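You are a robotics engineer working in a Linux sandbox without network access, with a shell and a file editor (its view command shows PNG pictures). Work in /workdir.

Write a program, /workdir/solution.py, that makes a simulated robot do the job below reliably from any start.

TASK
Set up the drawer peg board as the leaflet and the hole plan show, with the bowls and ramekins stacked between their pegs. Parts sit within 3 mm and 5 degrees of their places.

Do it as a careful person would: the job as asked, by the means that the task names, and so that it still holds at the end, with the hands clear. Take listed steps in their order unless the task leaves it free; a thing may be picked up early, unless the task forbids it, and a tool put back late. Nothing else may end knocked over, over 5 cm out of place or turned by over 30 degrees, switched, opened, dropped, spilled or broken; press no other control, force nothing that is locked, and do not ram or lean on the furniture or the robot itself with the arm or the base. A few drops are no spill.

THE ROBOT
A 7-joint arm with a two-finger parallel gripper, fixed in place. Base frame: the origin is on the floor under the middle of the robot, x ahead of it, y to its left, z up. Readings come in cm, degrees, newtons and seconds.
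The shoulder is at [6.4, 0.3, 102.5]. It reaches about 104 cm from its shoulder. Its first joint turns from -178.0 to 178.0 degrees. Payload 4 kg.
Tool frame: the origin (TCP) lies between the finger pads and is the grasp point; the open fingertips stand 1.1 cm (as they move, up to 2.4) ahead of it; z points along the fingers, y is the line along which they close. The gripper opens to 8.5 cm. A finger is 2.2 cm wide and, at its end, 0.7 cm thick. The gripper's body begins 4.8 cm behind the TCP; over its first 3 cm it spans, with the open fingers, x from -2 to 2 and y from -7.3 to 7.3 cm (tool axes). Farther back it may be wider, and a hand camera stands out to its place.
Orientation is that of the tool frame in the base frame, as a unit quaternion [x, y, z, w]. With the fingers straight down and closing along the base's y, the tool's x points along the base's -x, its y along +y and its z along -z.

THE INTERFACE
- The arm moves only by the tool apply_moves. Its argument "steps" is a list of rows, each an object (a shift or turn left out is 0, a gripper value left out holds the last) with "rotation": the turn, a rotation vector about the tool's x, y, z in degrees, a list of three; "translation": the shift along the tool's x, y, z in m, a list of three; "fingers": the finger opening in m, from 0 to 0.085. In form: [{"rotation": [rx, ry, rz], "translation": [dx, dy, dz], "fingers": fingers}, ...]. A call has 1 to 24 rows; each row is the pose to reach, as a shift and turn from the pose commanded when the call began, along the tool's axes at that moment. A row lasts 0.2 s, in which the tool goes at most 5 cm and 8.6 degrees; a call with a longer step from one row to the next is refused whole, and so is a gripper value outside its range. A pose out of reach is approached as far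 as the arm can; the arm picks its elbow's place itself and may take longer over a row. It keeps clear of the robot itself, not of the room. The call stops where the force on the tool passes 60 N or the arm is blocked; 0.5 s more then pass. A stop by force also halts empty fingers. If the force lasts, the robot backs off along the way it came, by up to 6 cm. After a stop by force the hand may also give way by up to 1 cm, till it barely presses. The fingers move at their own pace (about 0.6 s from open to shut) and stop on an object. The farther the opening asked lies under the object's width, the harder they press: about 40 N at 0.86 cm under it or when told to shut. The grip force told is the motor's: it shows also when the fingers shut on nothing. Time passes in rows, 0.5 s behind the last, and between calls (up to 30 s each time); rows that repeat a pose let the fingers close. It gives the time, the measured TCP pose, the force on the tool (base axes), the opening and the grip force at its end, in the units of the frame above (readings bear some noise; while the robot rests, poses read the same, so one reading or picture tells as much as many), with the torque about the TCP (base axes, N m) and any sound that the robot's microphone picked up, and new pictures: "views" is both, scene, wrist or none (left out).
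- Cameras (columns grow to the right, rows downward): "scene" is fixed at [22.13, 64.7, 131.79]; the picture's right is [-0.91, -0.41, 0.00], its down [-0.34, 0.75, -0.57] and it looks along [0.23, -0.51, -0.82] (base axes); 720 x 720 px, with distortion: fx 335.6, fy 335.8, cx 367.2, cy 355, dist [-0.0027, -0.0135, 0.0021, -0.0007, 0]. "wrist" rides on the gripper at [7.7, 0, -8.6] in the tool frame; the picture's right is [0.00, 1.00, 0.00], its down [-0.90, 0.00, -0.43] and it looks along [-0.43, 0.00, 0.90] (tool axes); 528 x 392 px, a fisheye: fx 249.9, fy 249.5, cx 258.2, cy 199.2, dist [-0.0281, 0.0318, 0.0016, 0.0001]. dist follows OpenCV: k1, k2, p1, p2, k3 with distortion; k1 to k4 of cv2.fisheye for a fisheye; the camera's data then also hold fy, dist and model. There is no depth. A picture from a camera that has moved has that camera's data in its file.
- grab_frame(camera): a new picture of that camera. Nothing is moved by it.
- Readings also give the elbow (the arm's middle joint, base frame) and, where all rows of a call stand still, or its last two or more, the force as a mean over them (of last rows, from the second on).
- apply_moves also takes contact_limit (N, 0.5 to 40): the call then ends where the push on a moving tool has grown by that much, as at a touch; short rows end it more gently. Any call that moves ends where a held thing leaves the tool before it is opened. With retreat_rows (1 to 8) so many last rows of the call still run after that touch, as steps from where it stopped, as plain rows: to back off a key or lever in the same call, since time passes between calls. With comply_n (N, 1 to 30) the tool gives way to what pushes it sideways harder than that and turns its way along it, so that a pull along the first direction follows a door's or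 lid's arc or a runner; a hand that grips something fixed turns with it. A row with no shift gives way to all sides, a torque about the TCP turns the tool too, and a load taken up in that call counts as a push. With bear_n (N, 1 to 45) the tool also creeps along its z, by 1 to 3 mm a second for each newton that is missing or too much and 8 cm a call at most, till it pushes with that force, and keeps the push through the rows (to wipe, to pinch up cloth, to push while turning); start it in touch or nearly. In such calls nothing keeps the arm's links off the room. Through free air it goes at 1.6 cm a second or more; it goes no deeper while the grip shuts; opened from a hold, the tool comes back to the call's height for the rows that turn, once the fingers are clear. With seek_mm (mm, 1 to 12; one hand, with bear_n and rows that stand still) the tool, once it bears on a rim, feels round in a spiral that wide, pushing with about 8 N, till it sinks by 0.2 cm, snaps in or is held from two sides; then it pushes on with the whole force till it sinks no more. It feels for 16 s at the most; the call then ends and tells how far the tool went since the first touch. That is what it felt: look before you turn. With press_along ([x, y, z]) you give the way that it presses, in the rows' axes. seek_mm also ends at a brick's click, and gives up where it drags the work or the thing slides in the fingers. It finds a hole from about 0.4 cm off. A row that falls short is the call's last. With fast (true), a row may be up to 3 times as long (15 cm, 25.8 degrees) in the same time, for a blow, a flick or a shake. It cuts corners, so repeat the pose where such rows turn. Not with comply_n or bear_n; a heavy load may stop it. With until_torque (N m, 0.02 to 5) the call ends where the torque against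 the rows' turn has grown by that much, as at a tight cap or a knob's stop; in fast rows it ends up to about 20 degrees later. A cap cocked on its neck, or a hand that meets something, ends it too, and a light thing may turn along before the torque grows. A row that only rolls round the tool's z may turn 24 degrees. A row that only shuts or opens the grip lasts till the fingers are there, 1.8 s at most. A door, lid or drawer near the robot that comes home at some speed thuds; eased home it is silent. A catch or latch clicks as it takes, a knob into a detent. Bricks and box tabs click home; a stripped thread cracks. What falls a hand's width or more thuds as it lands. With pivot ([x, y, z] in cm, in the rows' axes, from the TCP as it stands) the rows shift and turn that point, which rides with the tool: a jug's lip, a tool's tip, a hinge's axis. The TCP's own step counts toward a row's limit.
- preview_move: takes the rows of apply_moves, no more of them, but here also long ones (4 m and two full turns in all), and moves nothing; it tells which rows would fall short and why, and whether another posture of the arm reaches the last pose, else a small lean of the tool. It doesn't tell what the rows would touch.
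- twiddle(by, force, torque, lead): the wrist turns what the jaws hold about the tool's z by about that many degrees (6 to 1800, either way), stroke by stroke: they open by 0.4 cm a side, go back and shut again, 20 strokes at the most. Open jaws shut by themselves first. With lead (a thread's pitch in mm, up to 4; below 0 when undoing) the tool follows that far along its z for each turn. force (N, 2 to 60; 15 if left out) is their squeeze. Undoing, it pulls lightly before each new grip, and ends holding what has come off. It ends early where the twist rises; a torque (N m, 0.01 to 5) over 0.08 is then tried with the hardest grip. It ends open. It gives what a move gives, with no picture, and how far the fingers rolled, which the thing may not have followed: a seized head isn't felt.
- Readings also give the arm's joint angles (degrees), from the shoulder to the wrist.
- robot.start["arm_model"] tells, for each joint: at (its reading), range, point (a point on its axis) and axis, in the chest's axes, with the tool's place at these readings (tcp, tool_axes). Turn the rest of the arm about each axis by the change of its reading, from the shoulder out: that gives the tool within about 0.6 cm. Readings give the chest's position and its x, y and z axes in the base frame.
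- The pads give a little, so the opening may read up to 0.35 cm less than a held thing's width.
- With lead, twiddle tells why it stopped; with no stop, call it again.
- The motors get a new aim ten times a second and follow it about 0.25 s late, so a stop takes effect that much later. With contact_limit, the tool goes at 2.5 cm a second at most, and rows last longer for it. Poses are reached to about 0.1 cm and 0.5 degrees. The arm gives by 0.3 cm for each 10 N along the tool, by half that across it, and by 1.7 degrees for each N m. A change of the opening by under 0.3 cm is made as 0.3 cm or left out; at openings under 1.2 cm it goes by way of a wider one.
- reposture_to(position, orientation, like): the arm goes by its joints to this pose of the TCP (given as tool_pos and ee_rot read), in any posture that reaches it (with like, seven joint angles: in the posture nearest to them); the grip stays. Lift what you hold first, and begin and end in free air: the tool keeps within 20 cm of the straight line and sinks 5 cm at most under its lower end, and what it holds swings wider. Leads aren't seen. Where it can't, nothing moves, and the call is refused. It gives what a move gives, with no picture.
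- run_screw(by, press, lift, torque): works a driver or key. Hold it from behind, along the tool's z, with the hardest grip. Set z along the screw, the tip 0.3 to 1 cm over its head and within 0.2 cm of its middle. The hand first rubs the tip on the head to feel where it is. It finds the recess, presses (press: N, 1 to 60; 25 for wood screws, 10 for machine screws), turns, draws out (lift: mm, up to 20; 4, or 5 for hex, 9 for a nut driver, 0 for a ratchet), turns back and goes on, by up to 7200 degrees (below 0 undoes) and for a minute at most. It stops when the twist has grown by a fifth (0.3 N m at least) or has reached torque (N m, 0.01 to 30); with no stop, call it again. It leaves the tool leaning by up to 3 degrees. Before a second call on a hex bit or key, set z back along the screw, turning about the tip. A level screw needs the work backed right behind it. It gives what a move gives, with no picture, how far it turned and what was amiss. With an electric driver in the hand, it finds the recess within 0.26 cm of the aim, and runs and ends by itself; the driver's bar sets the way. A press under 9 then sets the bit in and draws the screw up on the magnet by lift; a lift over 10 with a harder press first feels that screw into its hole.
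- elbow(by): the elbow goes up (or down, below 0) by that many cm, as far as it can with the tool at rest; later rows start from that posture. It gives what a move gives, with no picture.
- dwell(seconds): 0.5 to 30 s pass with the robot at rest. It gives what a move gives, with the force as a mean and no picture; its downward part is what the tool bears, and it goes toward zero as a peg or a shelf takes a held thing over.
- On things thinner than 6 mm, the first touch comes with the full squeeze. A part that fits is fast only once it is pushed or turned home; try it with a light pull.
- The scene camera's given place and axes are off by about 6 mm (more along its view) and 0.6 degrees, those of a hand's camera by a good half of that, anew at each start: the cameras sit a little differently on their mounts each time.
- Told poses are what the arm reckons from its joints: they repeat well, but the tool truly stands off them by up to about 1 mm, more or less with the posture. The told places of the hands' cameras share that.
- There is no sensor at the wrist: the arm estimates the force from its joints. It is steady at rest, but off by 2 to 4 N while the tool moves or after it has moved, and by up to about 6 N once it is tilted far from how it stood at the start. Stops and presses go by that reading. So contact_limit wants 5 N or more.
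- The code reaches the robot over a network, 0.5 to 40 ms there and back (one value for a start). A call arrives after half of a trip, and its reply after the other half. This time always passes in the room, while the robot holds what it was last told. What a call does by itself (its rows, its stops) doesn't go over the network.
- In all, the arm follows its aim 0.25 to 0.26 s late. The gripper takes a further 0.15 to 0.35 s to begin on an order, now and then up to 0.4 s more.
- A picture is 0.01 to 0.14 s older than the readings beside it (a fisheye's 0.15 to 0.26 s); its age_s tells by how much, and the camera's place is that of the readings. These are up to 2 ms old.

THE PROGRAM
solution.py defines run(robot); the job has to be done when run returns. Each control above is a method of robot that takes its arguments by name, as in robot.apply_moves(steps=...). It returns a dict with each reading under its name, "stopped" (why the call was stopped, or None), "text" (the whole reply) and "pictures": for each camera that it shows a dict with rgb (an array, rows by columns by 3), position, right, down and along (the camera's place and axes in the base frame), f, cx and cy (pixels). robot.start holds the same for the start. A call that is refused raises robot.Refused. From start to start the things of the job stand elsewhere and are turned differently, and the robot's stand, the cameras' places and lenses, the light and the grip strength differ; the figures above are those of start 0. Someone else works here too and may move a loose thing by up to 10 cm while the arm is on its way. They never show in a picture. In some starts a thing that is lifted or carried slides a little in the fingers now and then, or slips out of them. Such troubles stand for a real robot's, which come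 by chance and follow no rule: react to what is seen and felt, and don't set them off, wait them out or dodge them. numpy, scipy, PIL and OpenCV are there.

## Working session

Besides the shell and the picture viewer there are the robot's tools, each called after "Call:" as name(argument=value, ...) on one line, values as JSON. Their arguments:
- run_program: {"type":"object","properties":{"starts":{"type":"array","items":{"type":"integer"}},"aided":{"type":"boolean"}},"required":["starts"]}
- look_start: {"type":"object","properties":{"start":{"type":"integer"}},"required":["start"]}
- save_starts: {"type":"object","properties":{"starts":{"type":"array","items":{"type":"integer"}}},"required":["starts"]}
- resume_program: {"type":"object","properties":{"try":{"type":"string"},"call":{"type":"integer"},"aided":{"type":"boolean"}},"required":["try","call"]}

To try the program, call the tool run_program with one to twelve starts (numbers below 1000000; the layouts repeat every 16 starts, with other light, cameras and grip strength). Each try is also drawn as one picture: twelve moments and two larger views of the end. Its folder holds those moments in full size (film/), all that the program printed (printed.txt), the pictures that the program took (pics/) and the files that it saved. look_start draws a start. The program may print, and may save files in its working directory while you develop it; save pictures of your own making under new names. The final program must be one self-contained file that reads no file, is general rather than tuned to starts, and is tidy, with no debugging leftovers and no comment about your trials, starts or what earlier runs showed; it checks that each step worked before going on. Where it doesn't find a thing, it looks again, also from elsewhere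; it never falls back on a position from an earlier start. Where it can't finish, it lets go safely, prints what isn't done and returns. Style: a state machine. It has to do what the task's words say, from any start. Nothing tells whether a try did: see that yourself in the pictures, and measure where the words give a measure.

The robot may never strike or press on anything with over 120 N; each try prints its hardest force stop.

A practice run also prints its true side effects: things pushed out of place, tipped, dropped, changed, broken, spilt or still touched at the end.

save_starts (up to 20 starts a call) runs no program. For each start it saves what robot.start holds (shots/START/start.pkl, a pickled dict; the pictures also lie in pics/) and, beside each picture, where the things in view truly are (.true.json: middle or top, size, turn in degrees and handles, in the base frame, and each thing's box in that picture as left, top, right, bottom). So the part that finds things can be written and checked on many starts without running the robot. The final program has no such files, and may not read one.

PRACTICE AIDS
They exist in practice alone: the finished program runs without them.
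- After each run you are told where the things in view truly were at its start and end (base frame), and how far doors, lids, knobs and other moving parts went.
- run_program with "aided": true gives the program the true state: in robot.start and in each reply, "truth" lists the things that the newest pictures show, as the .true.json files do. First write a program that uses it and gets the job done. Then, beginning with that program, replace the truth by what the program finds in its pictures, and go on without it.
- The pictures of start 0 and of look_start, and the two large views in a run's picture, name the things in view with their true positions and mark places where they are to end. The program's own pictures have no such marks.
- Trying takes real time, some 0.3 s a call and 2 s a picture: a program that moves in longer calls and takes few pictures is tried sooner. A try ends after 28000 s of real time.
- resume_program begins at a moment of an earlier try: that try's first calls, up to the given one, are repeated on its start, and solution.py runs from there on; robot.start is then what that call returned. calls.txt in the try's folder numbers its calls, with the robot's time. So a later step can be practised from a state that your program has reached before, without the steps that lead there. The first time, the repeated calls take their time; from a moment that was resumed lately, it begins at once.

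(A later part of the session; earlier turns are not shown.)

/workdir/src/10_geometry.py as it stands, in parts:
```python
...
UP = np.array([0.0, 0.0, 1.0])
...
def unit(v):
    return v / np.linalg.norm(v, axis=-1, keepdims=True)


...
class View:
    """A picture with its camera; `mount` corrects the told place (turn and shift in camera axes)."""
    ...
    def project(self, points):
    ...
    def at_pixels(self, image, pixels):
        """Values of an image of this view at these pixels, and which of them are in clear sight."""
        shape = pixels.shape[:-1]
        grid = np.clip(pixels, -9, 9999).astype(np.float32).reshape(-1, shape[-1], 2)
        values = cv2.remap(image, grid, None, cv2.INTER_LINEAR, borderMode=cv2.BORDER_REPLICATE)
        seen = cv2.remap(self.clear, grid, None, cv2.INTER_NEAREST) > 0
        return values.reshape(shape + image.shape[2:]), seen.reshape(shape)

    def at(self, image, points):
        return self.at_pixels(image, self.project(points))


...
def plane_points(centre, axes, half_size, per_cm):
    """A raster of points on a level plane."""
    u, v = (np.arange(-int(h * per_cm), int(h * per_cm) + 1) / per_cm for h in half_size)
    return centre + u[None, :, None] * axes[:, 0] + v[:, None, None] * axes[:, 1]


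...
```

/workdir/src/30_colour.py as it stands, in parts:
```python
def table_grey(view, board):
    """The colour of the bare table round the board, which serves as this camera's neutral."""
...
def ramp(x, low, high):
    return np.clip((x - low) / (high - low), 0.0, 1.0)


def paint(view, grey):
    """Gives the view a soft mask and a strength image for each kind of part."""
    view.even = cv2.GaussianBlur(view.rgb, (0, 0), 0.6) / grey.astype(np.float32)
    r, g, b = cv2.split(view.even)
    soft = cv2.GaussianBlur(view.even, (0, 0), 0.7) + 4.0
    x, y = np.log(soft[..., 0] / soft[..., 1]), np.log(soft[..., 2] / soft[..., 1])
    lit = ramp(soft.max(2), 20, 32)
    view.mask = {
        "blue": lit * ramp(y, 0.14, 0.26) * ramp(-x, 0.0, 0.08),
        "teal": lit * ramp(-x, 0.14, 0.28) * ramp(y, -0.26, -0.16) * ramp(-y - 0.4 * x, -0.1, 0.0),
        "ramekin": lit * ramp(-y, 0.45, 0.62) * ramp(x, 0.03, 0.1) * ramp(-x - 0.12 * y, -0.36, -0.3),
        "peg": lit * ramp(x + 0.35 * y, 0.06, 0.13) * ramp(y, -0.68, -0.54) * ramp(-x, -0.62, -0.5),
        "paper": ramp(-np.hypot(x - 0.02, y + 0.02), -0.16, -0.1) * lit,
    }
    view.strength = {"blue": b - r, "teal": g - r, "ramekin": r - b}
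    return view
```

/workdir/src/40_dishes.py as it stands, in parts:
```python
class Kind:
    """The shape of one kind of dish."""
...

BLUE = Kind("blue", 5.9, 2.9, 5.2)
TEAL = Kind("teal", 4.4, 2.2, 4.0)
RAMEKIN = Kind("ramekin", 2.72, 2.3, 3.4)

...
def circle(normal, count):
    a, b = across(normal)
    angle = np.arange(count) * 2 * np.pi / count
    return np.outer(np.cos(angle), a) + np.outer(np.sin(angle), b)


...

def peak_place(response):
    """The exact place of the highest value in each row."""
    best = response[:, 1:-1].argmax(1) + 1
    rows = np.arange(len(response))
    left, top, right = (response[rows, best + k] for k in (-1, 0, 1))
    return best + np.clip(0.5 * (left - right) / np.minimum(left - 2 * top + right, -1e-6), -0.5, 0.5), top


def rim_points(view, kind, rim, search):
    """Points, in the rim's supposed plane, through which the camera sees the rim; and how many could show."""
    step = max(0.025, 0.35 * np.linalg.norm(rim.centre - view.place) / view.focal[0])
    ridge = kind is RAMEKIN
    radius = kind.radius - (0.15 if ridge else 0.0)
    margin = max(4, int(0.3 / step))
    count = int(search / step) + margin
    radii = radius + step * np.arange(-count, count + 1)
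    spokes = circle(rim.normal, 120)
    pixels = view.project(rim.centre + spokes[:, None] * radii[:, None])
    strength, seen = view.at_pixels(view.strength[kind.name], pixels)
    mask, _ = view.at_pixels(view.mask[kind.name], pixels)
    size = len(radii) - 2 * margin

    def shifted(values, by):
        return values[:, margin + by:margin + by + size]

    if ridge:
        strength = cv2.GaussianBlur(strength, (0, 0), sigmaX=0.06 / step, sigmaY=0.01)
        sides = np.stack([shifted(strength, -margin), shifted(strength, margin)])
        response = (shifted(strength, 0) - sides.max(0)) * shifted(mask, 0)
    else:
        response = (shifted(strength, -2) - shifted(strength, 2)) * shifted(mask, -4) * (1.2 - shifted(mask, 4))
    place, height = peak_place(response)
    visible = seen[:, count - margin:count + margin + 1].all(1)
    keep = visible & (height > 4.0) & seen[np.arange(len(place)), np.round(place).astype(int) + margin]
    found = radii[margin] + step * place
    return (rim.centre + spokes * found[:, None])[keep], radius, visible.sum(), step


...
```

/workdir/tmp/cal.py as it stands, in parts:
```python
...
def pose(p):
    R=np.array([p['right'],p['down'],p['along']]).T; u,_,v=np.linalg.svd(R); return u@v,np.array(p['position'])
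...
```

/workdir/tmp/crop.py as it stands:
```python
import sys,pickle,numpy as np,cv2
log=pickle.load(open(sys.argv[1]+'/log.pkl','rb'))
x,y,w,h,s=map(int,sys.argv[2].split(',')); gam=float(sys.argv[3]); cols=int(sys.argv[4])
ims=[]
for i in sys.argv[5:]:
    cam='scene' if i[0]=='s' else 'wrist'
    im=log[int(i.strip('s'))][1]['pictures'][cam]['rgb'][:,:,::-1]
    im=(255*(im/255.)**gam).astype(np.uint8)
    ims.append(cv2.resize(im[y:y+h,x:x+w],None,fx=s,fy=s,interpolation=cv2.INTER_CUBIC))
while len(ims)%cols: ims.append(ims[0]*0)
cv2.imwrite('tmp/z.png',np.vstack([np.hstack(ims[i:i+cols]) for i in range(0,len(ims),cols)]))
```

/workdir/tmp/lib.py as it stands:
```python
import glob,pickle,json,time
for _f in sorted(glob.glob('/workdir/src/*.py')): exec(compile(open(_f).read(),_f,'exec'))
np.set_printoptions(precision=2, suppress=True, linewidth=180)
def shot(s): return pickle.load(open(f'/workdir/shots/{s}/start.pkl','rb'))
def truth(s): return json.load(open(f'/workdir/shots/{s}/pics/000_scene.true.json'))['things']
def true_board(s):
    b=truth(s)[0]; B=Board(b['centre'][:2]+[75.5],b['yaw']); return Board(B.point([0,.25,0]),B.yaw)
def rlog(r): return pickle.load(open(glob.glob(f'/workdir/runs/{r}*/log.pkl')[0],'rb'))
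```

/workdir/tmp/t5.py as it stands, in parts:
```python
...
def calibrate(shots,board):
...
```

View /workdir/tmp/s1.png

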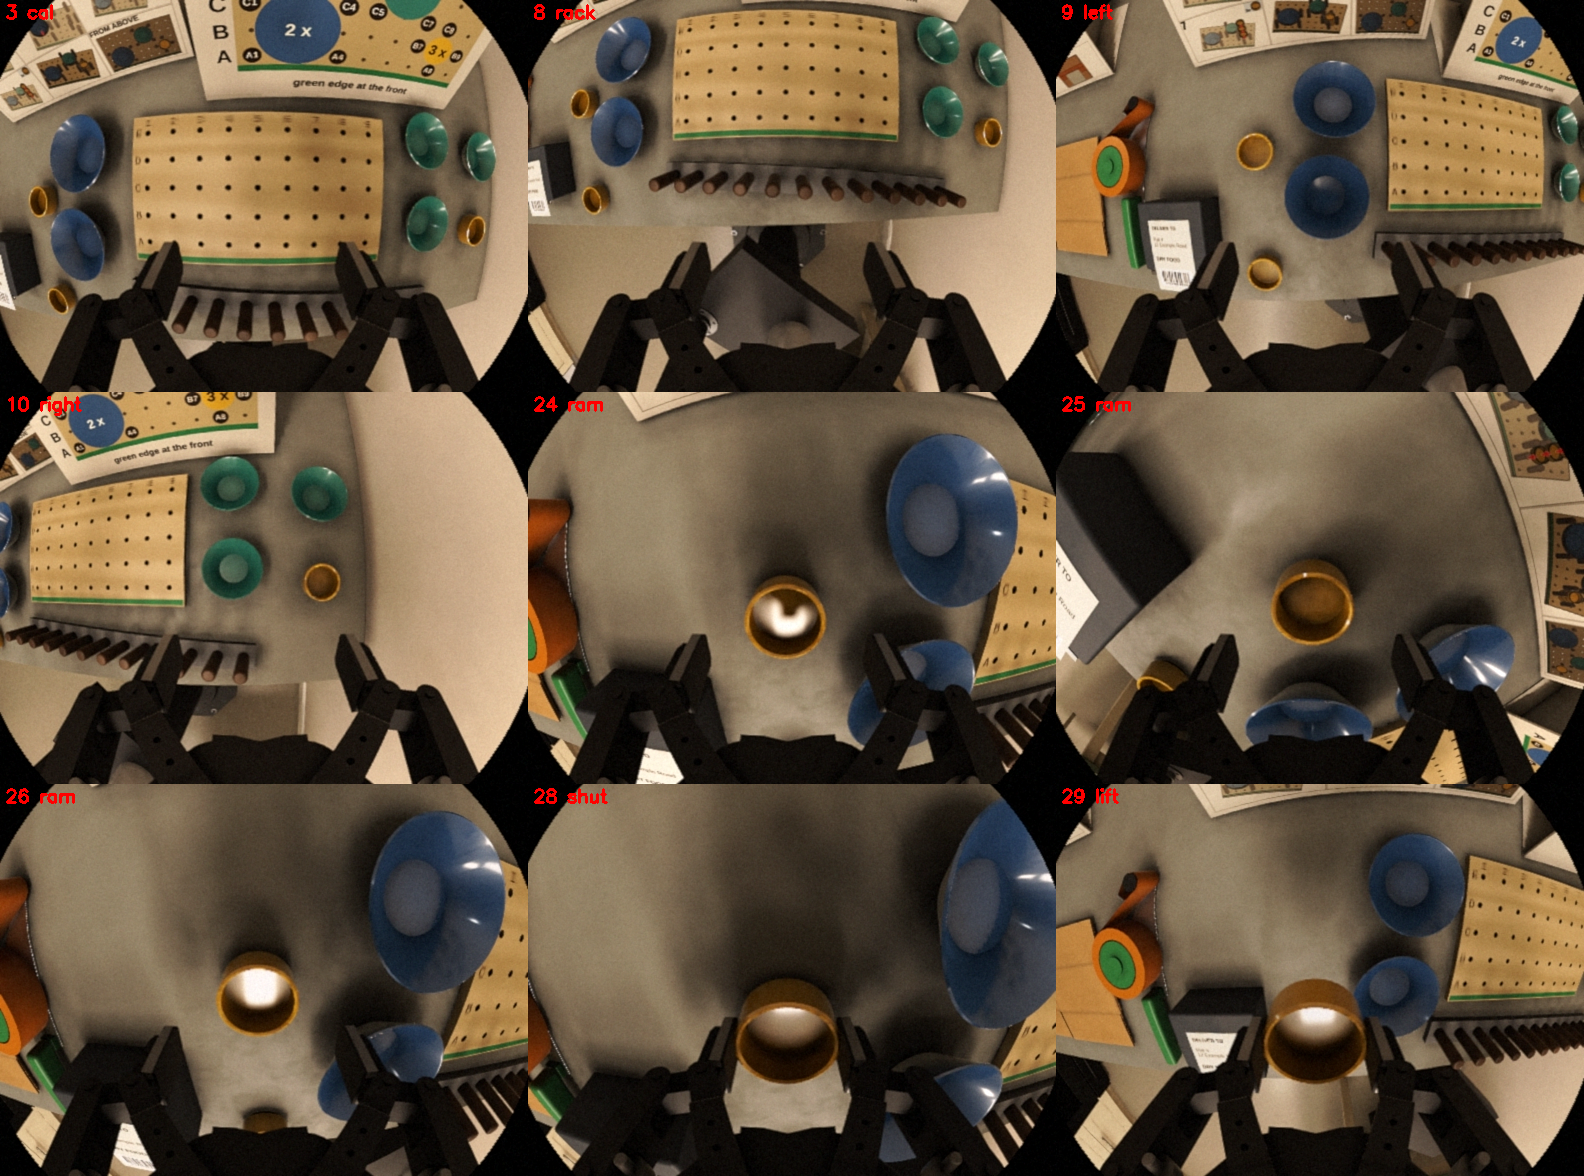

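View /workdir/tmp/s.png

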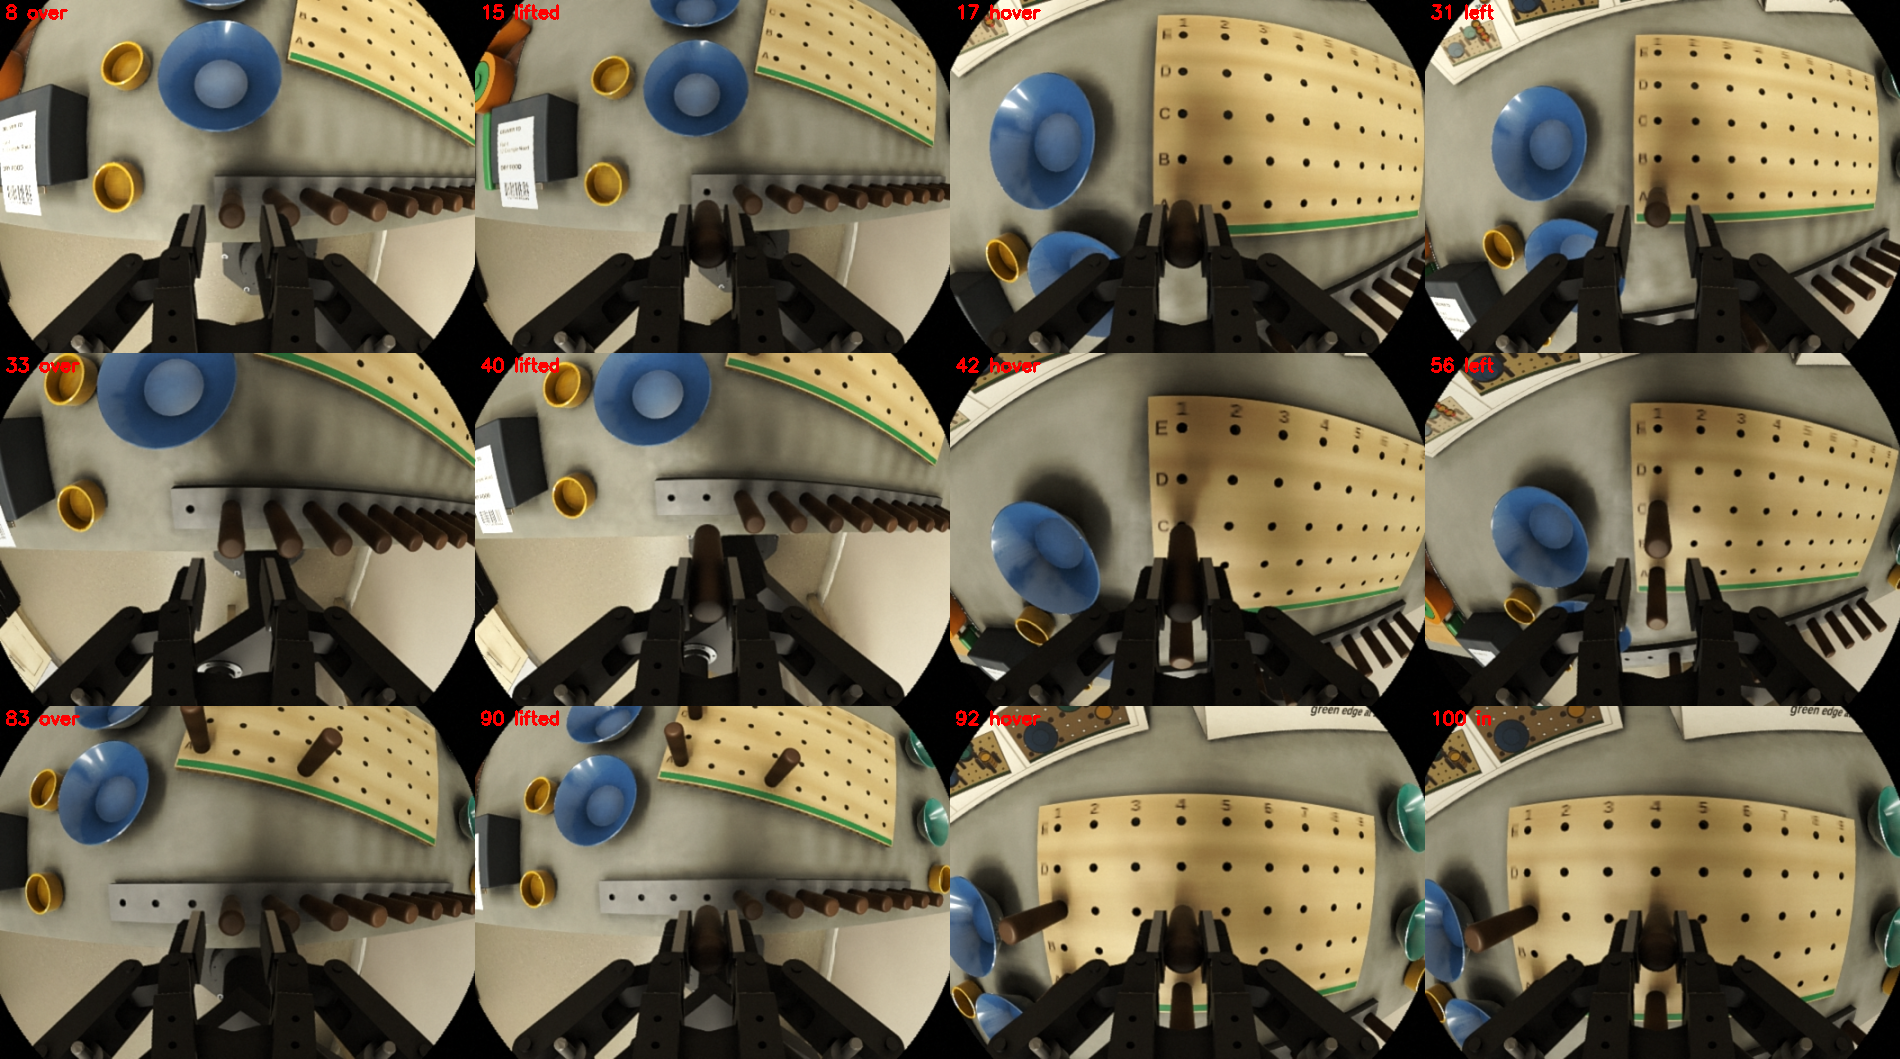

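```bash
cd /workdir && python3 tmp/crop.py runs/006_start0 205,160,110,160,4 0.6 4 33 40 42 56 8 15 17 90
```

```text
(no output)
```

View /workdir/tmp/z.png

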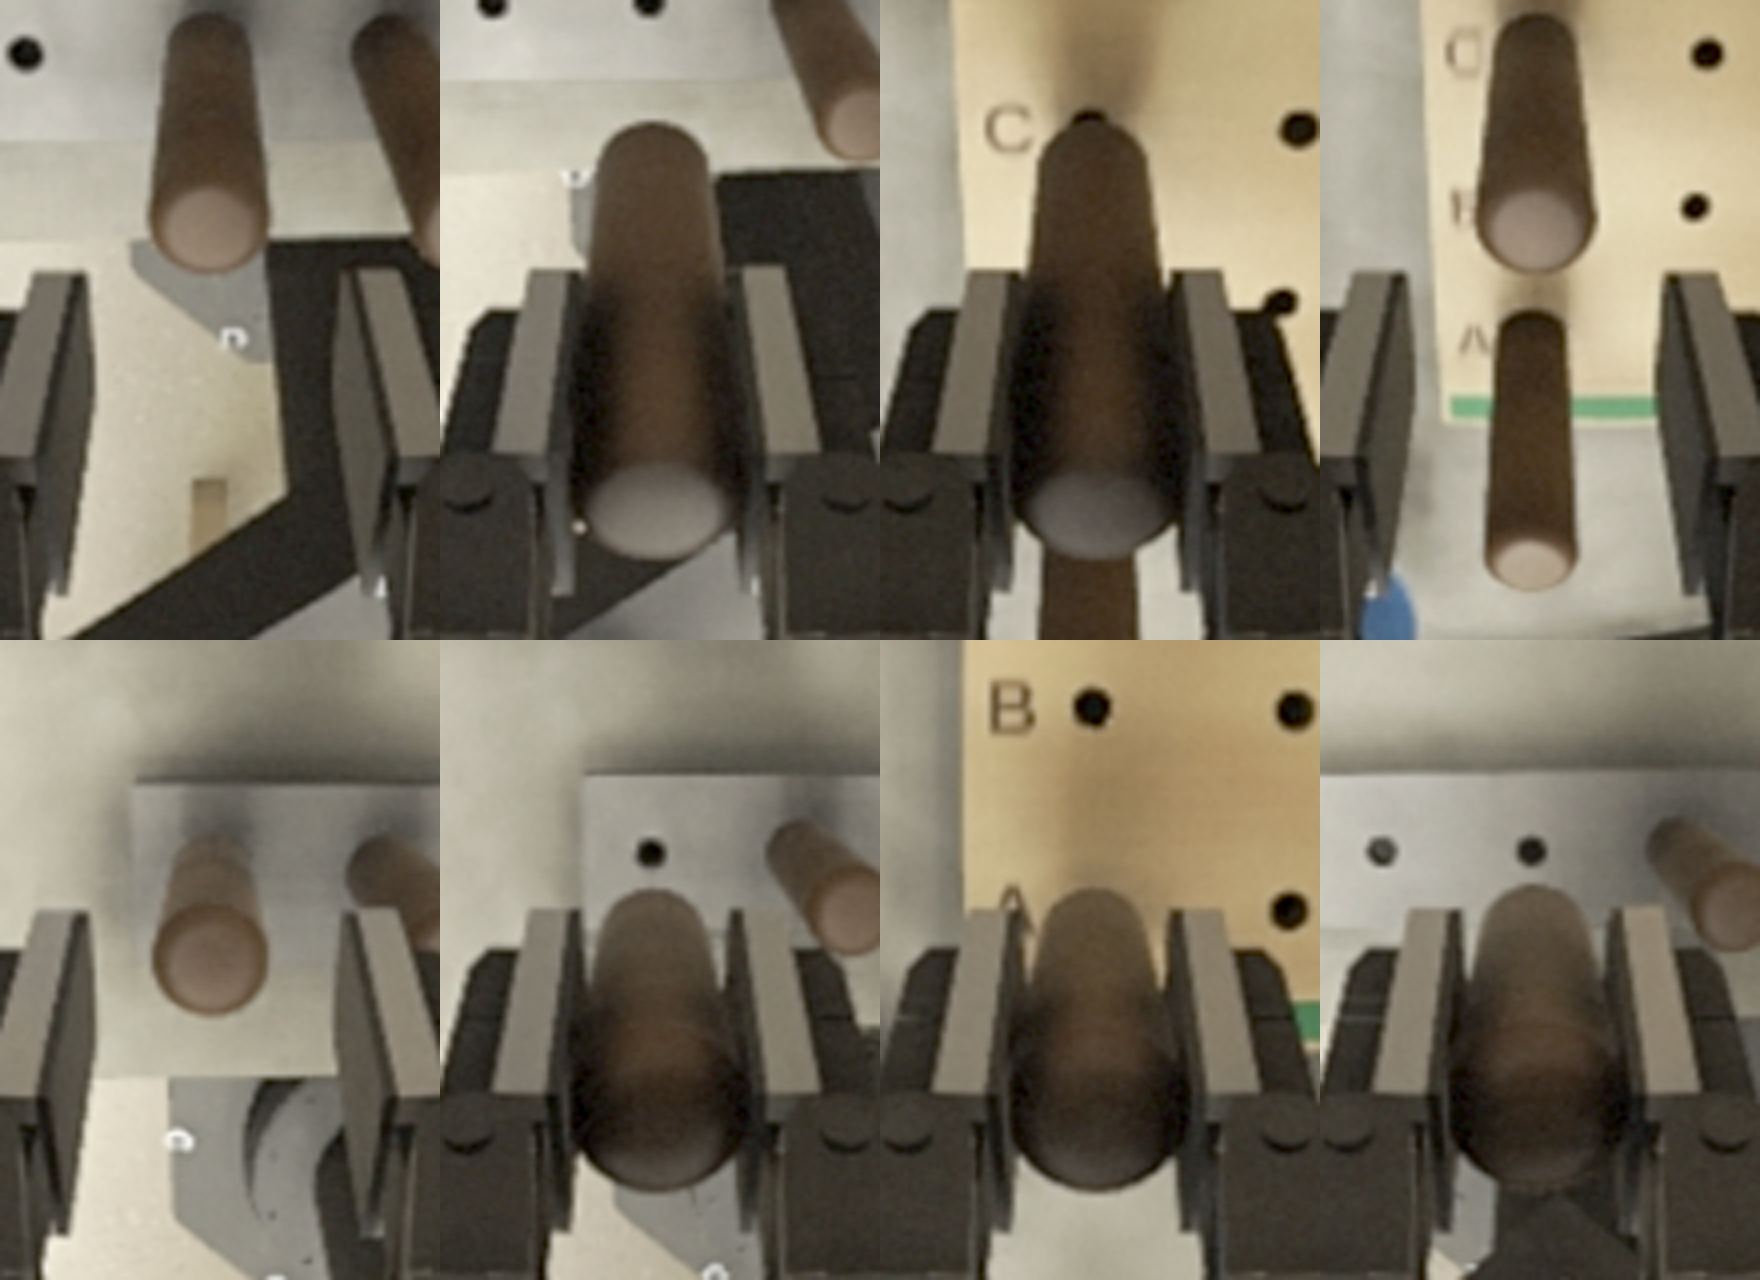

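```bash
cd /workdir && cat > src/25_hand.py <<'EOF'


def fingertip_reach(opening):
    """How far the fingertips stand ahead of the TCP; they swing forward as they close."""
    return np.sqrt(5.75 ** 2 - (opening / 2 - 0.57) ** 2) - 3.3


def finger_parts(opening):
    """The fingers as prisms along the tool's x: (half width, corners in y and z)."""
    y, z = opening / 2, fingertip_reach(opening)
    driver = np.array([5.5, -6.35]) + opening / 8.5 * np.array([0.7, -2.35])
    one = [(1.1, [(y, z), (y + 0.8, z), (y + 0.8, z - 3.75), (y, z - 3.75)]),
           (1.4, [(y, z - 3.6), (y + 1.3, z - 3.3), (y + 3.1, z - 4.7), (y + 3.1, z - 5.7), (y + 0.2, z - 5.7)]),
           (1.95, [(y + 0.05, z - 3.9), (y + 1.2, z - 3.9), (2.0, -8.6), (0.6, -8.6)]),
           (1.4, [(y + 3.1, z - 4.7), driver + [0.7, 0.3], driver + [0.7, -0.7], (2.5, -9.9), (2.0, -8.6),
                  (y + 1.2, z - 3.9)])]
    return [(half, np.array(corners) * [side, 1]) for half, corners in one for side in (-1, 1)]


def prism_points(half, corners, spacing):
    """Points along all edges of a prism."""
    ring = np.concatenate([np.linspace(a, b, int(np.linalg.norm(b - a) / spacing) + 2)[:-1]
                           for a, b in zip(corners, np.roll(corners, -1, 0))])
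    return np.concatenate([np.column_stack([np.full(len(ring), x), ring]) for x in (-half, 0.0, half)])


def mask_hand(view, position, axes, opening):
    """Strikes the hand and the fisheye's black corners from the view's clear sight."""
    rows, columns = np.indices(view.clear.shape)
    view.clear = (np.hypot(columns - view.middle[0], rows - view.middle[1]) < 262).astype(np.uint8)
    hidden = np.zeros_like(view.clear)
    palm = (2.0, np.array([(-3.6, -6.2), (3.6, -6.2), (3.6, -9.5), (-3.6, -9.5)]))
    for half, corners in finger_parts(opening) + [palm]:
        pixels = view.project(position + prism_points(half, corners, 1.0) @ axes.T)
        cv2.fillConvexPoly(hidden, cv2.convexHull(np.round(pixels).astype(np.int32)), 1)
    view.clear[cv2.dilate(hidden, np.ones((3, 3), np.uint8)) > 0] = 0
    return view
EOF
cat > src/35_pegs.py <<'EOF'


PEG_RADIUS, PEG_BODY, PEG_PIN, PEG_FILLET = 1.0, 8.0, 1.0, 0.2
FOOT_ARC, TOP_ARC, FLANKS = slice(0, 18), slice(18, 42), slice(42, 70)


def dot(a, b):
    return (a * b).sum(-1, keepdims=True)


def peg_outline(view, top, down):
    """Pixels on the outline of a peg seen from above its top, and the outward direction at each."""
    top, down = top[..., None, :], down[..., None, :]
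    radial = view.place - top - dot(view.place - top, down) * down
    edge = np.arccos(np.minimum(PEG_RADIUS / np.linalg.norm(radial, axis=-1, keepdims=True), 1.0))
    flank = np.linspace(0.6, PEG_BODY - 0.3, 14)
    of_edge = np.concatenate([np.linspace(-1, 1, 18), np.linspace(1, -1, 24), np.repeat([-1.0, 1.0], 14)])[:, None]
    rounds = np.concatenate([np.zeros(18), np.linspace(0, 2 * np.pi, 24), np.zeros(28)])[:, None]
    depth = np.concatenate([np.full(18, PEG_BODY), np.full(24, PEG_FILLET), flank, flank])[:, None]
    end = np.concatenate([np.ones(18), -np.ones(24), np.zeros(28)])[:, None]
    fillet = PEG_FILLET * (end < 0)
    angle = edge * of_edge + rounds
    spoke = np.cos(angle) * unit(radial) + np.sin(angle) * np.cross(down, unit(radial))
    core = top + depth * down + (PEG_RADIUS - fillet) * spoke
    a, b = dot(view.place - core, spoke), end * dot(view.place - core, down)
    slope = np.abs(end) * (np.arctan2(b, a) + end * np.arccos(fillet / np.maximum(np.hypot(a, b), 0.5)))
    normal = np.cos(slope) * spoke + end * np.sin(slope) * down
    pixels = view.project(core + fillet * normal)
    return pixels, unit(view.project(core + (fillet + 0.05) * normal) - pixels)


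def outline_strength(view, top, down):
    """How clearly the outline of a dark peg shows, from 0 to 1, for each of many supposed pegs."""
    pixels, outward = peg_outline(view, top, down)
    inside, seen = view.at_pixels(view.tone, pixels - 1.5 * outward)
    outside, also_seen = view.at_pixels(view.tone, pixels + 1.5 * outward)
    seen &= also_seen
    step = np.tanh(np.abs(outside - inside).mean(-1) / 0.2) * seen
    parts = [step[..., part].sum(-1) / np.maximum(seen[..., part].sum(-1), 8) for part in (FOOT_ARC, TOP_ARC, FLANKS)]
    return np.mean(parts, axis=0)


def outline_edges(view, top, down, search):
    """The strongest edge near each point of a peg's outline: its pixel, outward direction and weight."""
    pixels, outward = peg_outline(view, top, down)
    along = np.arange(-search - 1, search + 1.01, 0.25)
    colours, seen = view.at_pixels(view.even, pixels[:, None] + outward[:, None] * along[:, None])
    response = np.linalg.norm(colours[:, 8:] - colours[:, :-8], axis=2)
    place, height = peak_place(response)
    inner = (place > 1.1) & (place < response.shape[1] - 2.1)
    seen = np.take_along_axis(seen, np.round(place).astype(int)[:, None] + [0, 4, 8], 1).all(1)
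    return pixels + outward * (0.25 * place - search)[:, None], outward, seen * inner * ramp(height, 6.0, 24.0)


def fit_peg(views, pose, start, spread, searches=(4.0, 2.0, 1.5)):
    """Fits the figures from which `pose` makes a peg's top and direction; they stay within about `spread`.

    Gives the figures, and the share of the outline that fits at the foot, at the top and on the flanks.
    """
    x = np.array(start, float)
    for search in searches:
        edges = [outline_edges(view, *pose(x), search) for view in views]

        def gaps(x):
            return [dot(peg_outline(view, *pose(x))[0] - found, outward)[:, 0]
                    for view, (found, outward, _) in zip(views, edges)]

        weights = np.array([weight for _, _, weight in edges])
        x = least_squares(lambda x: np.concatenate([(weights * gaps(x)).ravel(), 0.5 * (x - start) / spread]),
                          x, loss="cauchy", f_scale=0.5 if search < 3 else 1.5).x
    fits = (np.abs(gaps(x)) < 0.8) & (weights > 0.2)
    return x, np.array([fits[:, part].mean() for part in (FOOT_ARC, TOP_ARC, FLANKS)])


def standing_pegs(view, centre, axes, half_size):
    """Tops of upright pegs that show within a level rectangle round `centre`; each with its clearness."""
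    points = plane_points(centre, axes, half_size, 3)
    brown = np.mean([view.at(view.mask["peg"] * view.clear, points - depth * UP)[0] for depth in range(8)], axis=0)
    likely = brown > 0.5
    score = np.zeros(brown.shape, np.float32)
    if likely.any():
        score[likely] = outline_strength(view, points[likely], -UP) * brown[likely] ** 0.5
    peak = (score >= cv2.dilate(score, np.ones((13, 13), np.uint8))) & (score > 0.35)
    found = []
    for point in points[peak]:
        shift, shares = fit_peg([view], lambda x: (point + [x[0], x[1], 0.0], -UP), np.zeros(2), 1.0)
        found.append((point + [shift[0], shift[1], 0.0], shares))
    return found
EOF
python3 - <<'EOF'
import re
p='/workdir/src/30_colour.py'; s=open(p).read()
s=s.replace('''    view.strength = {''','''    view.tone = np.log(view.even + 12.0)
    view.strength = {''')
open(p,'w').write(s)
p='/workdir/src/40_dishes.py'; s=open(p).read()
i=s.index('def peak_place'); j=s.index('def rim_points')
pk=s[i:j]; s=s[:i]+s[j:]
s=s.replace('Kind("blue", 5.9, 2.9, 5.2)','Kind("blue", 5.91, 2.9, 5.0)').replace('Kind("teal", 4.4, 2.2, 4.0)','Kind("teal", 4.41, 2.2, 3.85)').replace('Kind("ramekin", 2.72, 2.3, 3.4)','Kind("ramekin", 2.7, 2.3, 3.22)')
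open(p,'w').write(s)
open('/workdir/src/30_colour.py','a').write('\n\n'+pk.rstrip()+'\n')
EOF
cat > tmp/t6.py <<'EOF'
exec(open('tmp/t5.py').read().split("if __name__")[0])
def wview(d,mount,g):
    v=View(d['pictures']['wrist'],mount); R=Rotation.from_quat(d['ee_rot']).as_matrix()
    return paint(mask_hand(v,np.array(d['tool_pos']),R,d['opening']),g)
def draw(v,pegs,s=2):
    im=cv2.resize((255*(v.rgb/255)**0.7).astype(np.uint8)[...,::-1],None,fx=s,fy=s,interpolation=cv2.INTER_CUBIC)
    cs,_=cv2.findContours(cv2.resize(v.clear,None,fx=s,fy=s,interpolation=cv2.INTER_NEAREST),cv2.RETR_LIST,cv2.CHAIN_APPROX_NONE); cv2.drawContours(im,cs,-1,(255,0,255),1)
    for top,down in pegs:
        for p in peg_outline(v,top,down)[0]: cv2.circle(im,tuple(np.round((p+.5)*s-.5).astype(int).tolist()),1,(0,255,0),-1)
    return im
if __name__=='__main__':
  ims=[]
  for run,s,idx in (('006_start0',0,(8,33,58,83,56)),('007_start1',1,(8,9)),('007_start2',2,(8,10))):
    log=rlog(run)
    mount,B=calibrate([d['pictures']['wrist'] for t,d in log if t=='cal'],true_board(s))
    g=table_grey(View(log[3][1]['pictures']['wrist'],mount),B)
    T=np.array([t['centre'] for t in truth(s) if t['name']=='drawer peg'])
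    for i in idx:
        v=wview(log[i][1],mount,g); t0=time.time()
        f=standing_pegs(v,B.point([0,-10,7.9]),B.axes,(40,25)); print(run,i,len(f),round(time.time()-t0,2))
        for p,sh in f:
            k=np.argmin(np.hypot(*(T-p)[:,:2].T)); print('    ',k,(p-T[k])[:2],sh)
        ims.append(draw(v,[(p,-UP) for p,_ in f],1.2) if 0 else cv2.resize(draw(v,[(p,-UP) for p,_ in f]),None,fx=.6,fy=.6,interpolation=cv2.INTER_AREA))
  cv2.imwrite('tmp/z.png',np.vstack([np.hstack(ims[i:i+3]) for i in (0,3,6)]))
EOF
python3 tmp/t6.py
```

```text
cal [-0.42  0.17 -0.17] [-0.05 -0.11  0.13 -0.04 -0.    0.08 -0.02] 0.10441753008649708 [43, 33, 42, 33]
006_start0 8 8 0.18
     0 [-0.09  0.04] [0.61 0.96 0.79]
     1 [-0.14  0.05] [0.56 0.62 0.43]
     2 [-0.05  0.04] [0.94 0.92 0.96]
     3 [-0.01  0.04] [0.78 0.88 0.89]
     4 [0.02 0.06] [0.22 0.96 0.61]
     5 [-0.05  0.13] [0.5  0.96 0.68]
     6 [-0.    0.11] [0.61 1.   0.61]
     7 [ 0.1  -0.01] [0.44 0.   0.32]
006_start0 33 7 0.15
     1 [-0.05  0.02] [0.83 0.83 1.  ]
     2 [-0.06 -0.03] [0.83 0.38 1.  ]
     3 [0.03 0.08] [0.22 0.54 0.5 ]
     5 [-0.01  0.16] [0.39 0.96 0.5 ]
     6 [0.01 0.16] [0.22 0.96 0.64]
     7 [0.67 0.6 ] [0.5  0.08 0.57]
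     8 [1.01 0.47] [0.33 0.   0.39]
006_start0 58 8 0.18
     2 [-0.02 -0.  ] [0.72 0.92 0.75]
     3 [-0.1  -0.02] [0.56 0.54 0.32]
     4 [ 0.04 -0.03] [0.94 0.88 0.82]
     5 [-0.03  0.09] [0.56 0.96 0.82]
     6 [0.01 0.07] [0.5  0.96 0.68]
     7 [0.07 0.04] [0.5  1.   0.68]
     8 [0.12 0.01] [0.44 0.96 0.5 ]
     2 [12.73 11.16] [0.61 0.17 0.39]
006_start0 83 10 0.24
     3 [ 0.04 -0.04] [0.72 0.79 0.5 ]
     4 [ 0.87 -0.11] [0.11 0.21 0.11]
     5 [-0.02  0.07] [0.78 0.92 0.68]
     6 [-0.01  0.08] [0.33 0.96 0.79]
     7 [0.02 0.06] [0.28 1.   0.75]
     8 [0.09 0.01] [0.5  0.96 0.71]
     9 [0.11 0.02] [0.5  0.96 0.57]
     11 [-0.64  0.93] [0.28 0.   0.32]
     2 [13.43 11.9 ] [1.   0.04 0.89]
     5 [10.96 10.66] [1.   0.71 1.  ]
006_start0 56 8 0.18
     11 [-3.29 -3.26] [0.33 0.   0.75]
     11 [-3.13 -1.53] [0.33 0.   0.82]
     8 [ 0.08 -0.17] [1.   0.62 0.86]
     9 [ 0.15 -0.19] [1.   0.75 1.  ]
     10 [ 0.11 -0.21] [1.   0.33 1.  ]
     2 [13.38 11.77] [1.   0.96 1.  ]
     3 [17.32 18.96] [1.   0.96 1.  ]
     3 [24.64 23.61] [1.   0.17 1.  ]
cal [0.04 0.07 0.  ] [-0.   -0.24 -0.97  0.01 -0.02  0.09 -0.24] 0.09461140100067823 [43, 34, 43, 34, 45]
007_start1 8 11 0.21
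     11 [-0.02  0.08] [0.5  1.   0.79]
     8 [ 0.07 -0.04] [0.83 0.71 0.75]
     9 [ 0.04 -0.01] [0.61 0.96 0.82]
     7 [ 0.03 -0.03] [0.94 0.79 0.89]
     5 [0.04 0.02] [0.94 1.   0.86]
     6 [0.04 0.02] [0.94 1.   0.93]
     3 [ 0.04 -0.05] [1. 1. 1.]
     4 [ 0.06 -0.07] [0.83 1.   1.  ]
     0 [ 0.12 -0.05] [0.56 1.   0.93]
     2 [ 0.07 -0.05] [1. 1. 1.]
     1 [ 0.08 -0.02] [0.94 0.71 0.93]
007_start1 9 9 0.2
     7 [ 0.15 -0.07] [0.56 1.   0.43]
     8 [ 0.1  -0.11] [0.78 0.96 0.46]
     9 [ 0.22 -0.25] [0.56 0.96 0.43]
     6 [ 0.11 -0.01] [0.56 0.96 0.54]
     3 [ 0.14 -0.08] [0.72 0.96 0.61]
     5 [0.13 0.01] [0.56 0.83 0.61]
     2 [-1.93  0.8 ] [0.06 0.25 0.43]
     2 [ 0.19 -0.09] [0.94 0.83 0.89]
     1 [0.26 1.62] [0.33 0.46 0.  ]
cal [ 0.02  0.01 -0.04] [-0.14  0.41 -0.11 -0.01 -0.01  0.06  0.18] 0.12625198846990998 [41, 33, 42, 33, 43]
007_start2 8 12 0.34
     0 [ 0.07 -0.02] [0.5  1.   0.75]
     1 [ 0.07 -0.03] [0.44 0.92 0.68]
     2 [-0.01  0.11] [0.67 0.62 0.96]
     3 [-0.03  0.1 ] [0.94 0.67 0.89]
     4 [-0.05  0.07] [1.   0.88 0.93]
     5 [-0.05  0.04] [1. 1. 1.]
     6 [-0.03  0.11] [1. 1. 1.]
     7 [-0.02  0.09] [0.83 1.   0.82]
     8 [-0.04  0.08] [1.   1.   0.89]
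     9 [-0.    0.06] [0.94 0.75 0.61]
     10 [-0.11  0.14] [1.   0.88 0.79]
     11 [-0.16  0.14] [0.56 1.   0.86]
007_start2 10 7 0.28
     2 [0.21 0.01] [0.72 0.96 0.57]
     3 [ 0.2  -0.02] [0.56 0.92 0.5 ]
     4 [0.13 0.01] [0.61 1.   0.64]
     5 [ 0.17 -0.02] [0.67 0.96 0.64]
     8 [-0.02  0.15] [1.   0.25 0.46]
     6 [0.24 0.61] [0.56 0.21 0.29]
     9 [1.86 0.62] [0.33 0.   0.14]
```

View /workdir/tmp/z.png

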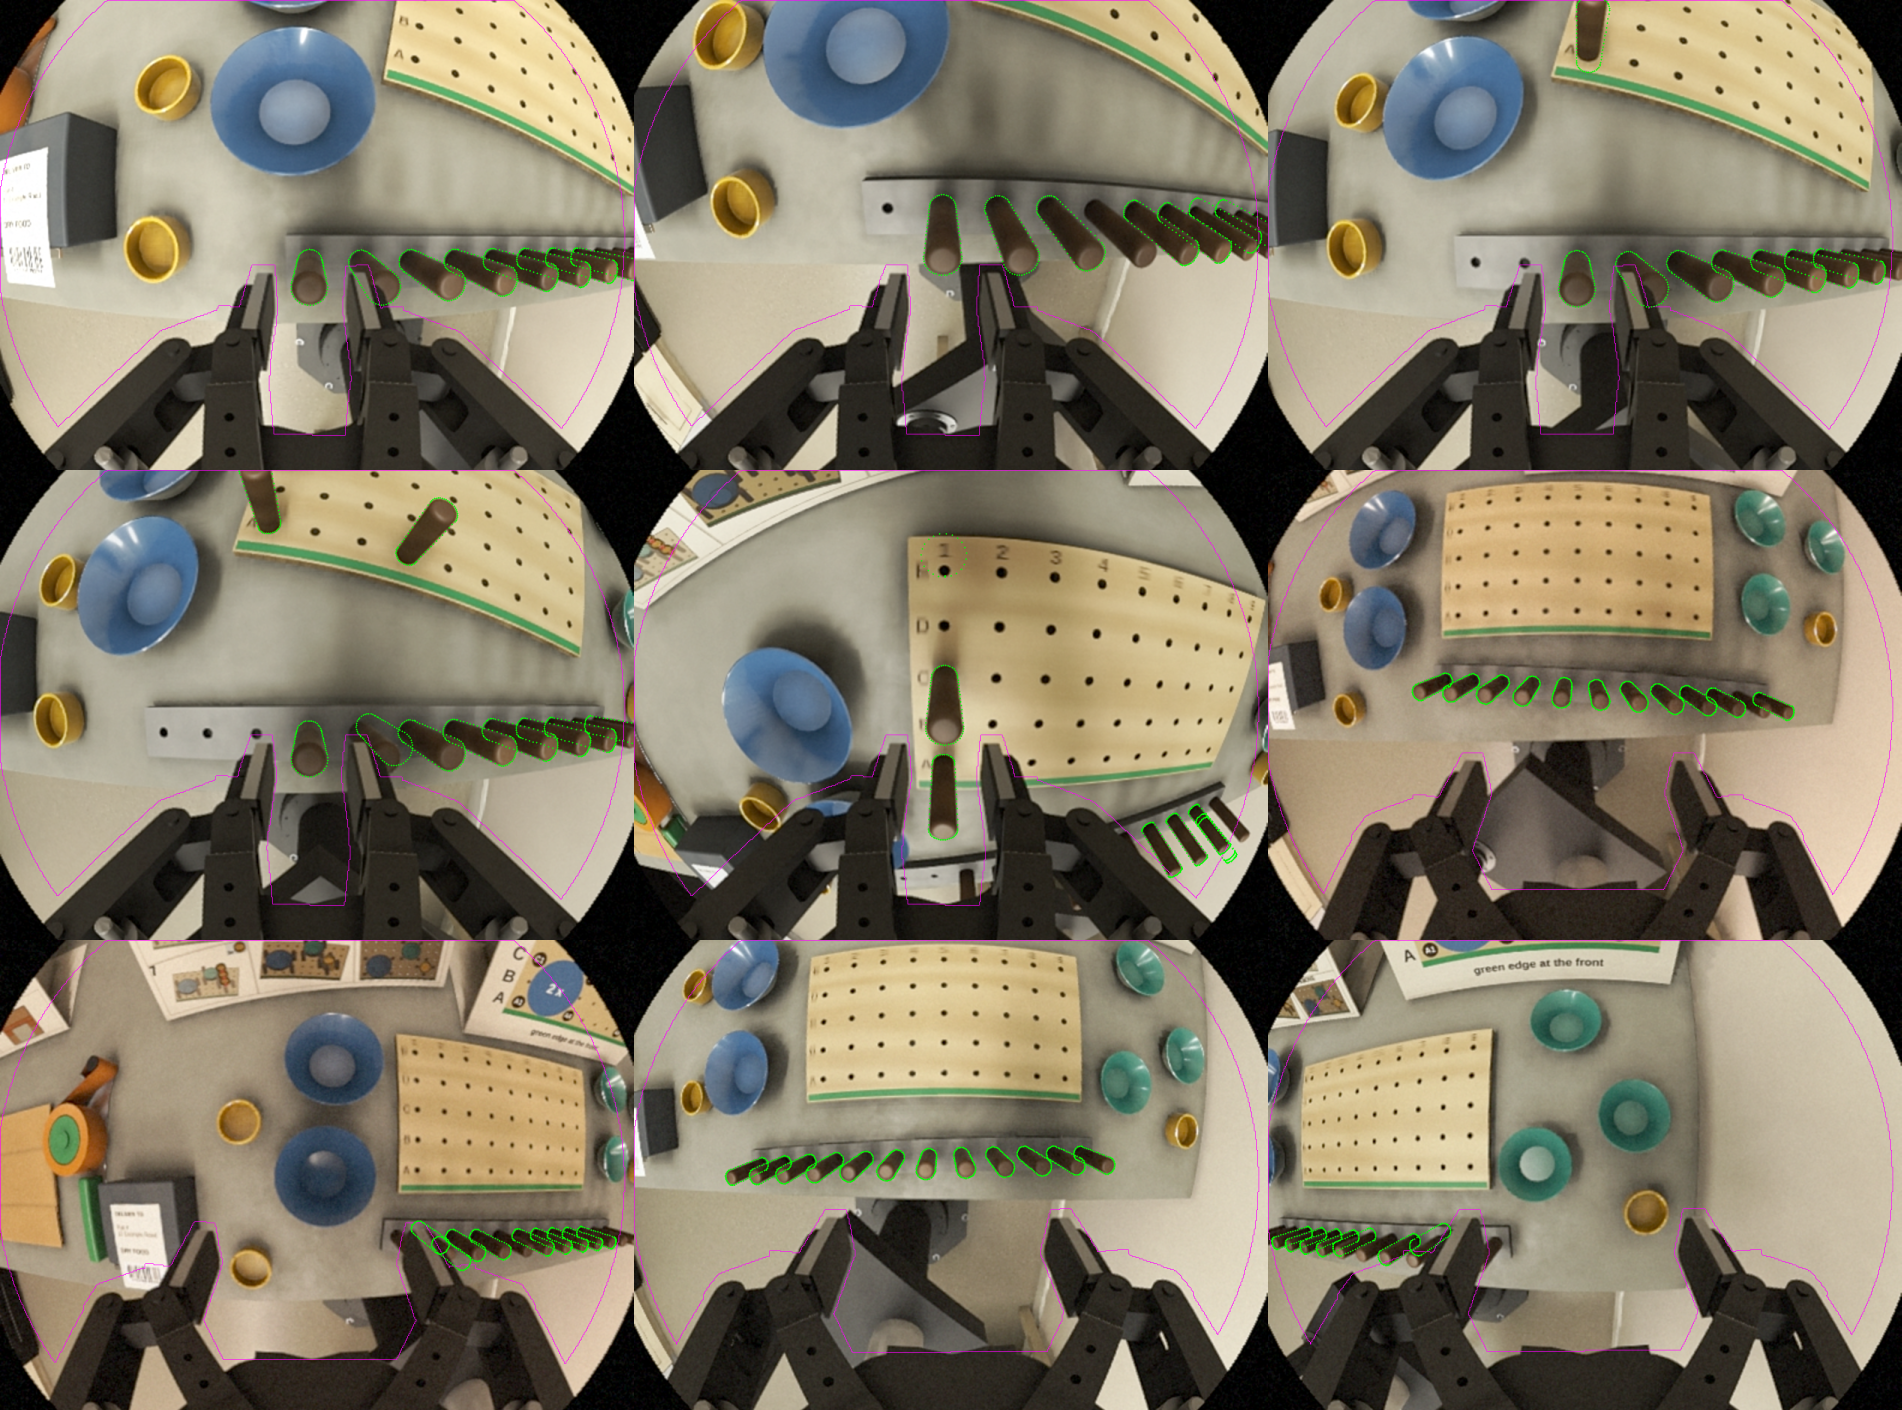

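```bash
cd /workdir && cat > tmp/t7.py <<'EOF'
exec(open('tmp/t6.py').read().split("if __name__")[0])
for run,s,idx in (('006_start0',0,(8,33)),('007_start1',1,(8,)),('007_start2',2,(8,))):
    log=rlog(run)
    mount,B=calibrate([d['pictures']['wrist'] for t,d in log if t=='cal'],true_board(s))
    g=table_grey(View(log[3][1]['pictures']['wrist'],mount),B)
    T=np.array([t['centre'] for t in truth(s) if t['name']=='drawer peg'])
    for i in idx:
        v=wview(log[i][1],mount,g)
        for k,t in enumerate(T):
            p=np.array([t[0],t[1],83.45]); pts=p-np.arange(8)[:,None]*UP
            c=v.at(v.even,pts)[0]+4; m=v.at(v.mask['peg'],pts)[0]
            print(run,i,k,c.mean(0),np.log(c[:,0]/c[:,1]).mean().round(2),np.log(c[:,2]/c[:,1]).mean().round(2),m.mean().round(2),outline_strength(v,p[None],-UP).round(2))
for s in range(16):
    T=np.array([t['centre'] for t in truth(s) if t['name']=='drawer peg']); d=np.hypot(T[:,0]-6,T[:,1]); print(s,len(T),d.min().round(),d.max().round(),end=' | ')
EOF
python3 tmp/t7.py; python3 -c "
exec(open('tmp/lib.py').read())
log=rlog('006_start0')
for t,d in log[17:31]: print(t,repr(d['text'][:900]) if t in ('in',) else d.get('tool_pos'))
print(log[17][1]['truth'])
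"
```

```text
hover [36.7, 47.56, 84.32]
in 0.3 [36.65, 47.65, 83.9]
in 0.1 [36.78, 47.6, 83.8]
in -0.1 [36.74, 47.69, 83.54]
in -0.3 [36.7, 47.69, 83.42]
in -0.5 [36.75, 47.6, 83.05]
in -0.7 [36.74, 47.6, 83.02]
in -0.9 [36.7, 47.66, 82.7]
in -1.1 [36.72, 47.65, 82.58]
in -1.3 [36.74, 47.68, 82.55]
in -1.5 [36.79, 47.7, 82.52]
in -1.7 [36.79, 47.72, 82.52]
in "clock: 56.3\ntool_pos: [36.79, 47.73, 82.52]\nee_rot: [0.947, 0.27, 0.169, -0.049]\nwrist_force: [-1.6, -2.5, 17.5]\nmean force: [-1.68, -2.57, 17.49]\nft_torque: [-0.54, -0.07, -0.13]\nopening: 2.0\ngrasp_force: 39.6\njoint angles: [70.8, 39.3, 12.6, 99.8, 5.3, 23.9, -35.0]\nelbow: [15.29, 25.09, 134.9]\njoints allow a turn about the tool's z of: [200.0, -260.0]\nchest position: [-0.02, -0.03, 102.48]\nchest axes: [[1.0, 0.0, 0.0002], [0.0, 1.0, 0.0004], [-0.0002, -0.0004, 1.0]]"
open [36.84, 47.74, 82.52]
[{'name': 'drawer peg board', 'centre': [51.8, 38.1, 74.7], 'size': [37.0, 21.5, 1.5], 'yaw': -58.0, 'tilt': 0, 'foot_top_z': [74.0, 75.5]}, {'name': 'drawer peg', 'centre': [36.7, 47.5, 80.8], 'size': [2.0, 2.0, 9.0], 'yaw': -58.0, 'tilt': 0, 'foot_top_z': [76.3, 85.3]}, {'name': 'drawer peg', 'centre': [20.4, 38.8, 78.9], 'size': [2.0, 2.0, 9.0], 'yaw': -46.0, 'tilt': 0, 'foot_top_z': [74.4, 83.4]}, {'name': 'drawer peg', 'centre': [23.3, 35.8, 78.9], 'size': [2.0, 2.0, 9.0], 'yaw': -46.0, 'tilt': 0, 'foot_top_z': [74.4, 83.4]}, {'name': 'drawer peg', 'centre': [26.2, 32.8, 78.9], 'size': [2.0, 2.0, 9.0], 'yaw': -46.0, 'tilt': 0, 'foot_top_z': [74.4, 83.4]}, {'name': 'drawer peg', 'centre': [29.2, 29.7, 78.9], 'size': [2.0, 2.0, 9.0], 'yaw': -46.0, 'tilt': 0, 'foot_top_z': [74.4, 83.4]}, {'name': 'drawer peg', 'centre': [32.1, 26.7, 78.9], 'size': [2.0, 2.0, 9.0], 'yaw': -46.0, 'tilt': 0, 'foot_top_z': [74.4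, 83.4]}, {'name': 'drawer peg', 'centre': [37.9, 20.7, 78.9], 'size': [2.0, 2.0, 9.0], 'yaw': -46.0, 'tilt': 0, 'foot_top_z': [74.4, 83.4]}, {'name': 'drawer peg', 'centre': [40.8, 17.7, 78.9], 'size': [2.0, 2.0, 9.0], 'yaw': -46.0, 'tilt': 0, 'foot_top_z': [74.4, 83.4]}, {'name': 'drawer peg', 'centre': [43.8, 14.7, 78.9], 'size': [2.0, 2.0, 9.0], 'yaw': -46.0, 'tilt': 0, 'foot_top_z': [74.4, 83.4]}, {'name': 'drawer peg', 'centre': [46.7, 11.6, 78.9], 'size': [2.0, 2.0, 9.0], 'yaw': -46.0, 'tilt': 0, 'foot_top_z': [74.4, 83.4]}, {'name': 'drawer peg', 'centre': [49.6, 8.6, 78.9], 'size': [2.0, 2.0, 9.0], 'yaw': -46.0, 'tilt': 0, 'foot_top_z': [74.4, 83.4]}, {'name': 'blue dessert bowl', 'centre': [25.5, 51.4, 76.6], 'size': [11.8, 11.6, 5.2], 'yaw': -45.0, 'tilt': 0, 'foot_top_z': [74.0, 79.2]}, {'name': 'blue dessert bowl', 'centre': [35.2, 61.2, 76.6], 'size': [11.8, 11.6, 5.2], 'yaw': -46.0, 'tilt': 0, 'foot_top_z': [74.0, 79.2]}, {'name': 'teal dip bowl', 'centre': [64.0, 12.4, 76.0], 'size': [8.8, 8.7, 4.0], 'yaw': -45.0, 'tilt': 0, 'foot_top_z': [74.0, 78.0]}, {'name': 'teal dip bowl', 'centre': [74.4, 22.8, 76.0], 'size': [8.8, 8.7, 4.0], 'yaw': -48.0, 'tilt': 0, 'foot_top_z': [74.0, 78.0]}]Traceback (most recent call last):
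  File "/workdir/tmp/t7.py", line 1, in <module>
    exec(open('tmp/t6.py').read().split("if __name__")[0])
    ~~~~^^^^^^^^^^^^^^^^^^^^^^^^^^^^^^^^^^^^^^^^^^^^^^^^^^
  File "<string>", line 1
    exec(open('tmp/t5.py').read().split("
                                        ^
SyntaxError: unterminated string literal (detected at line 1)
```

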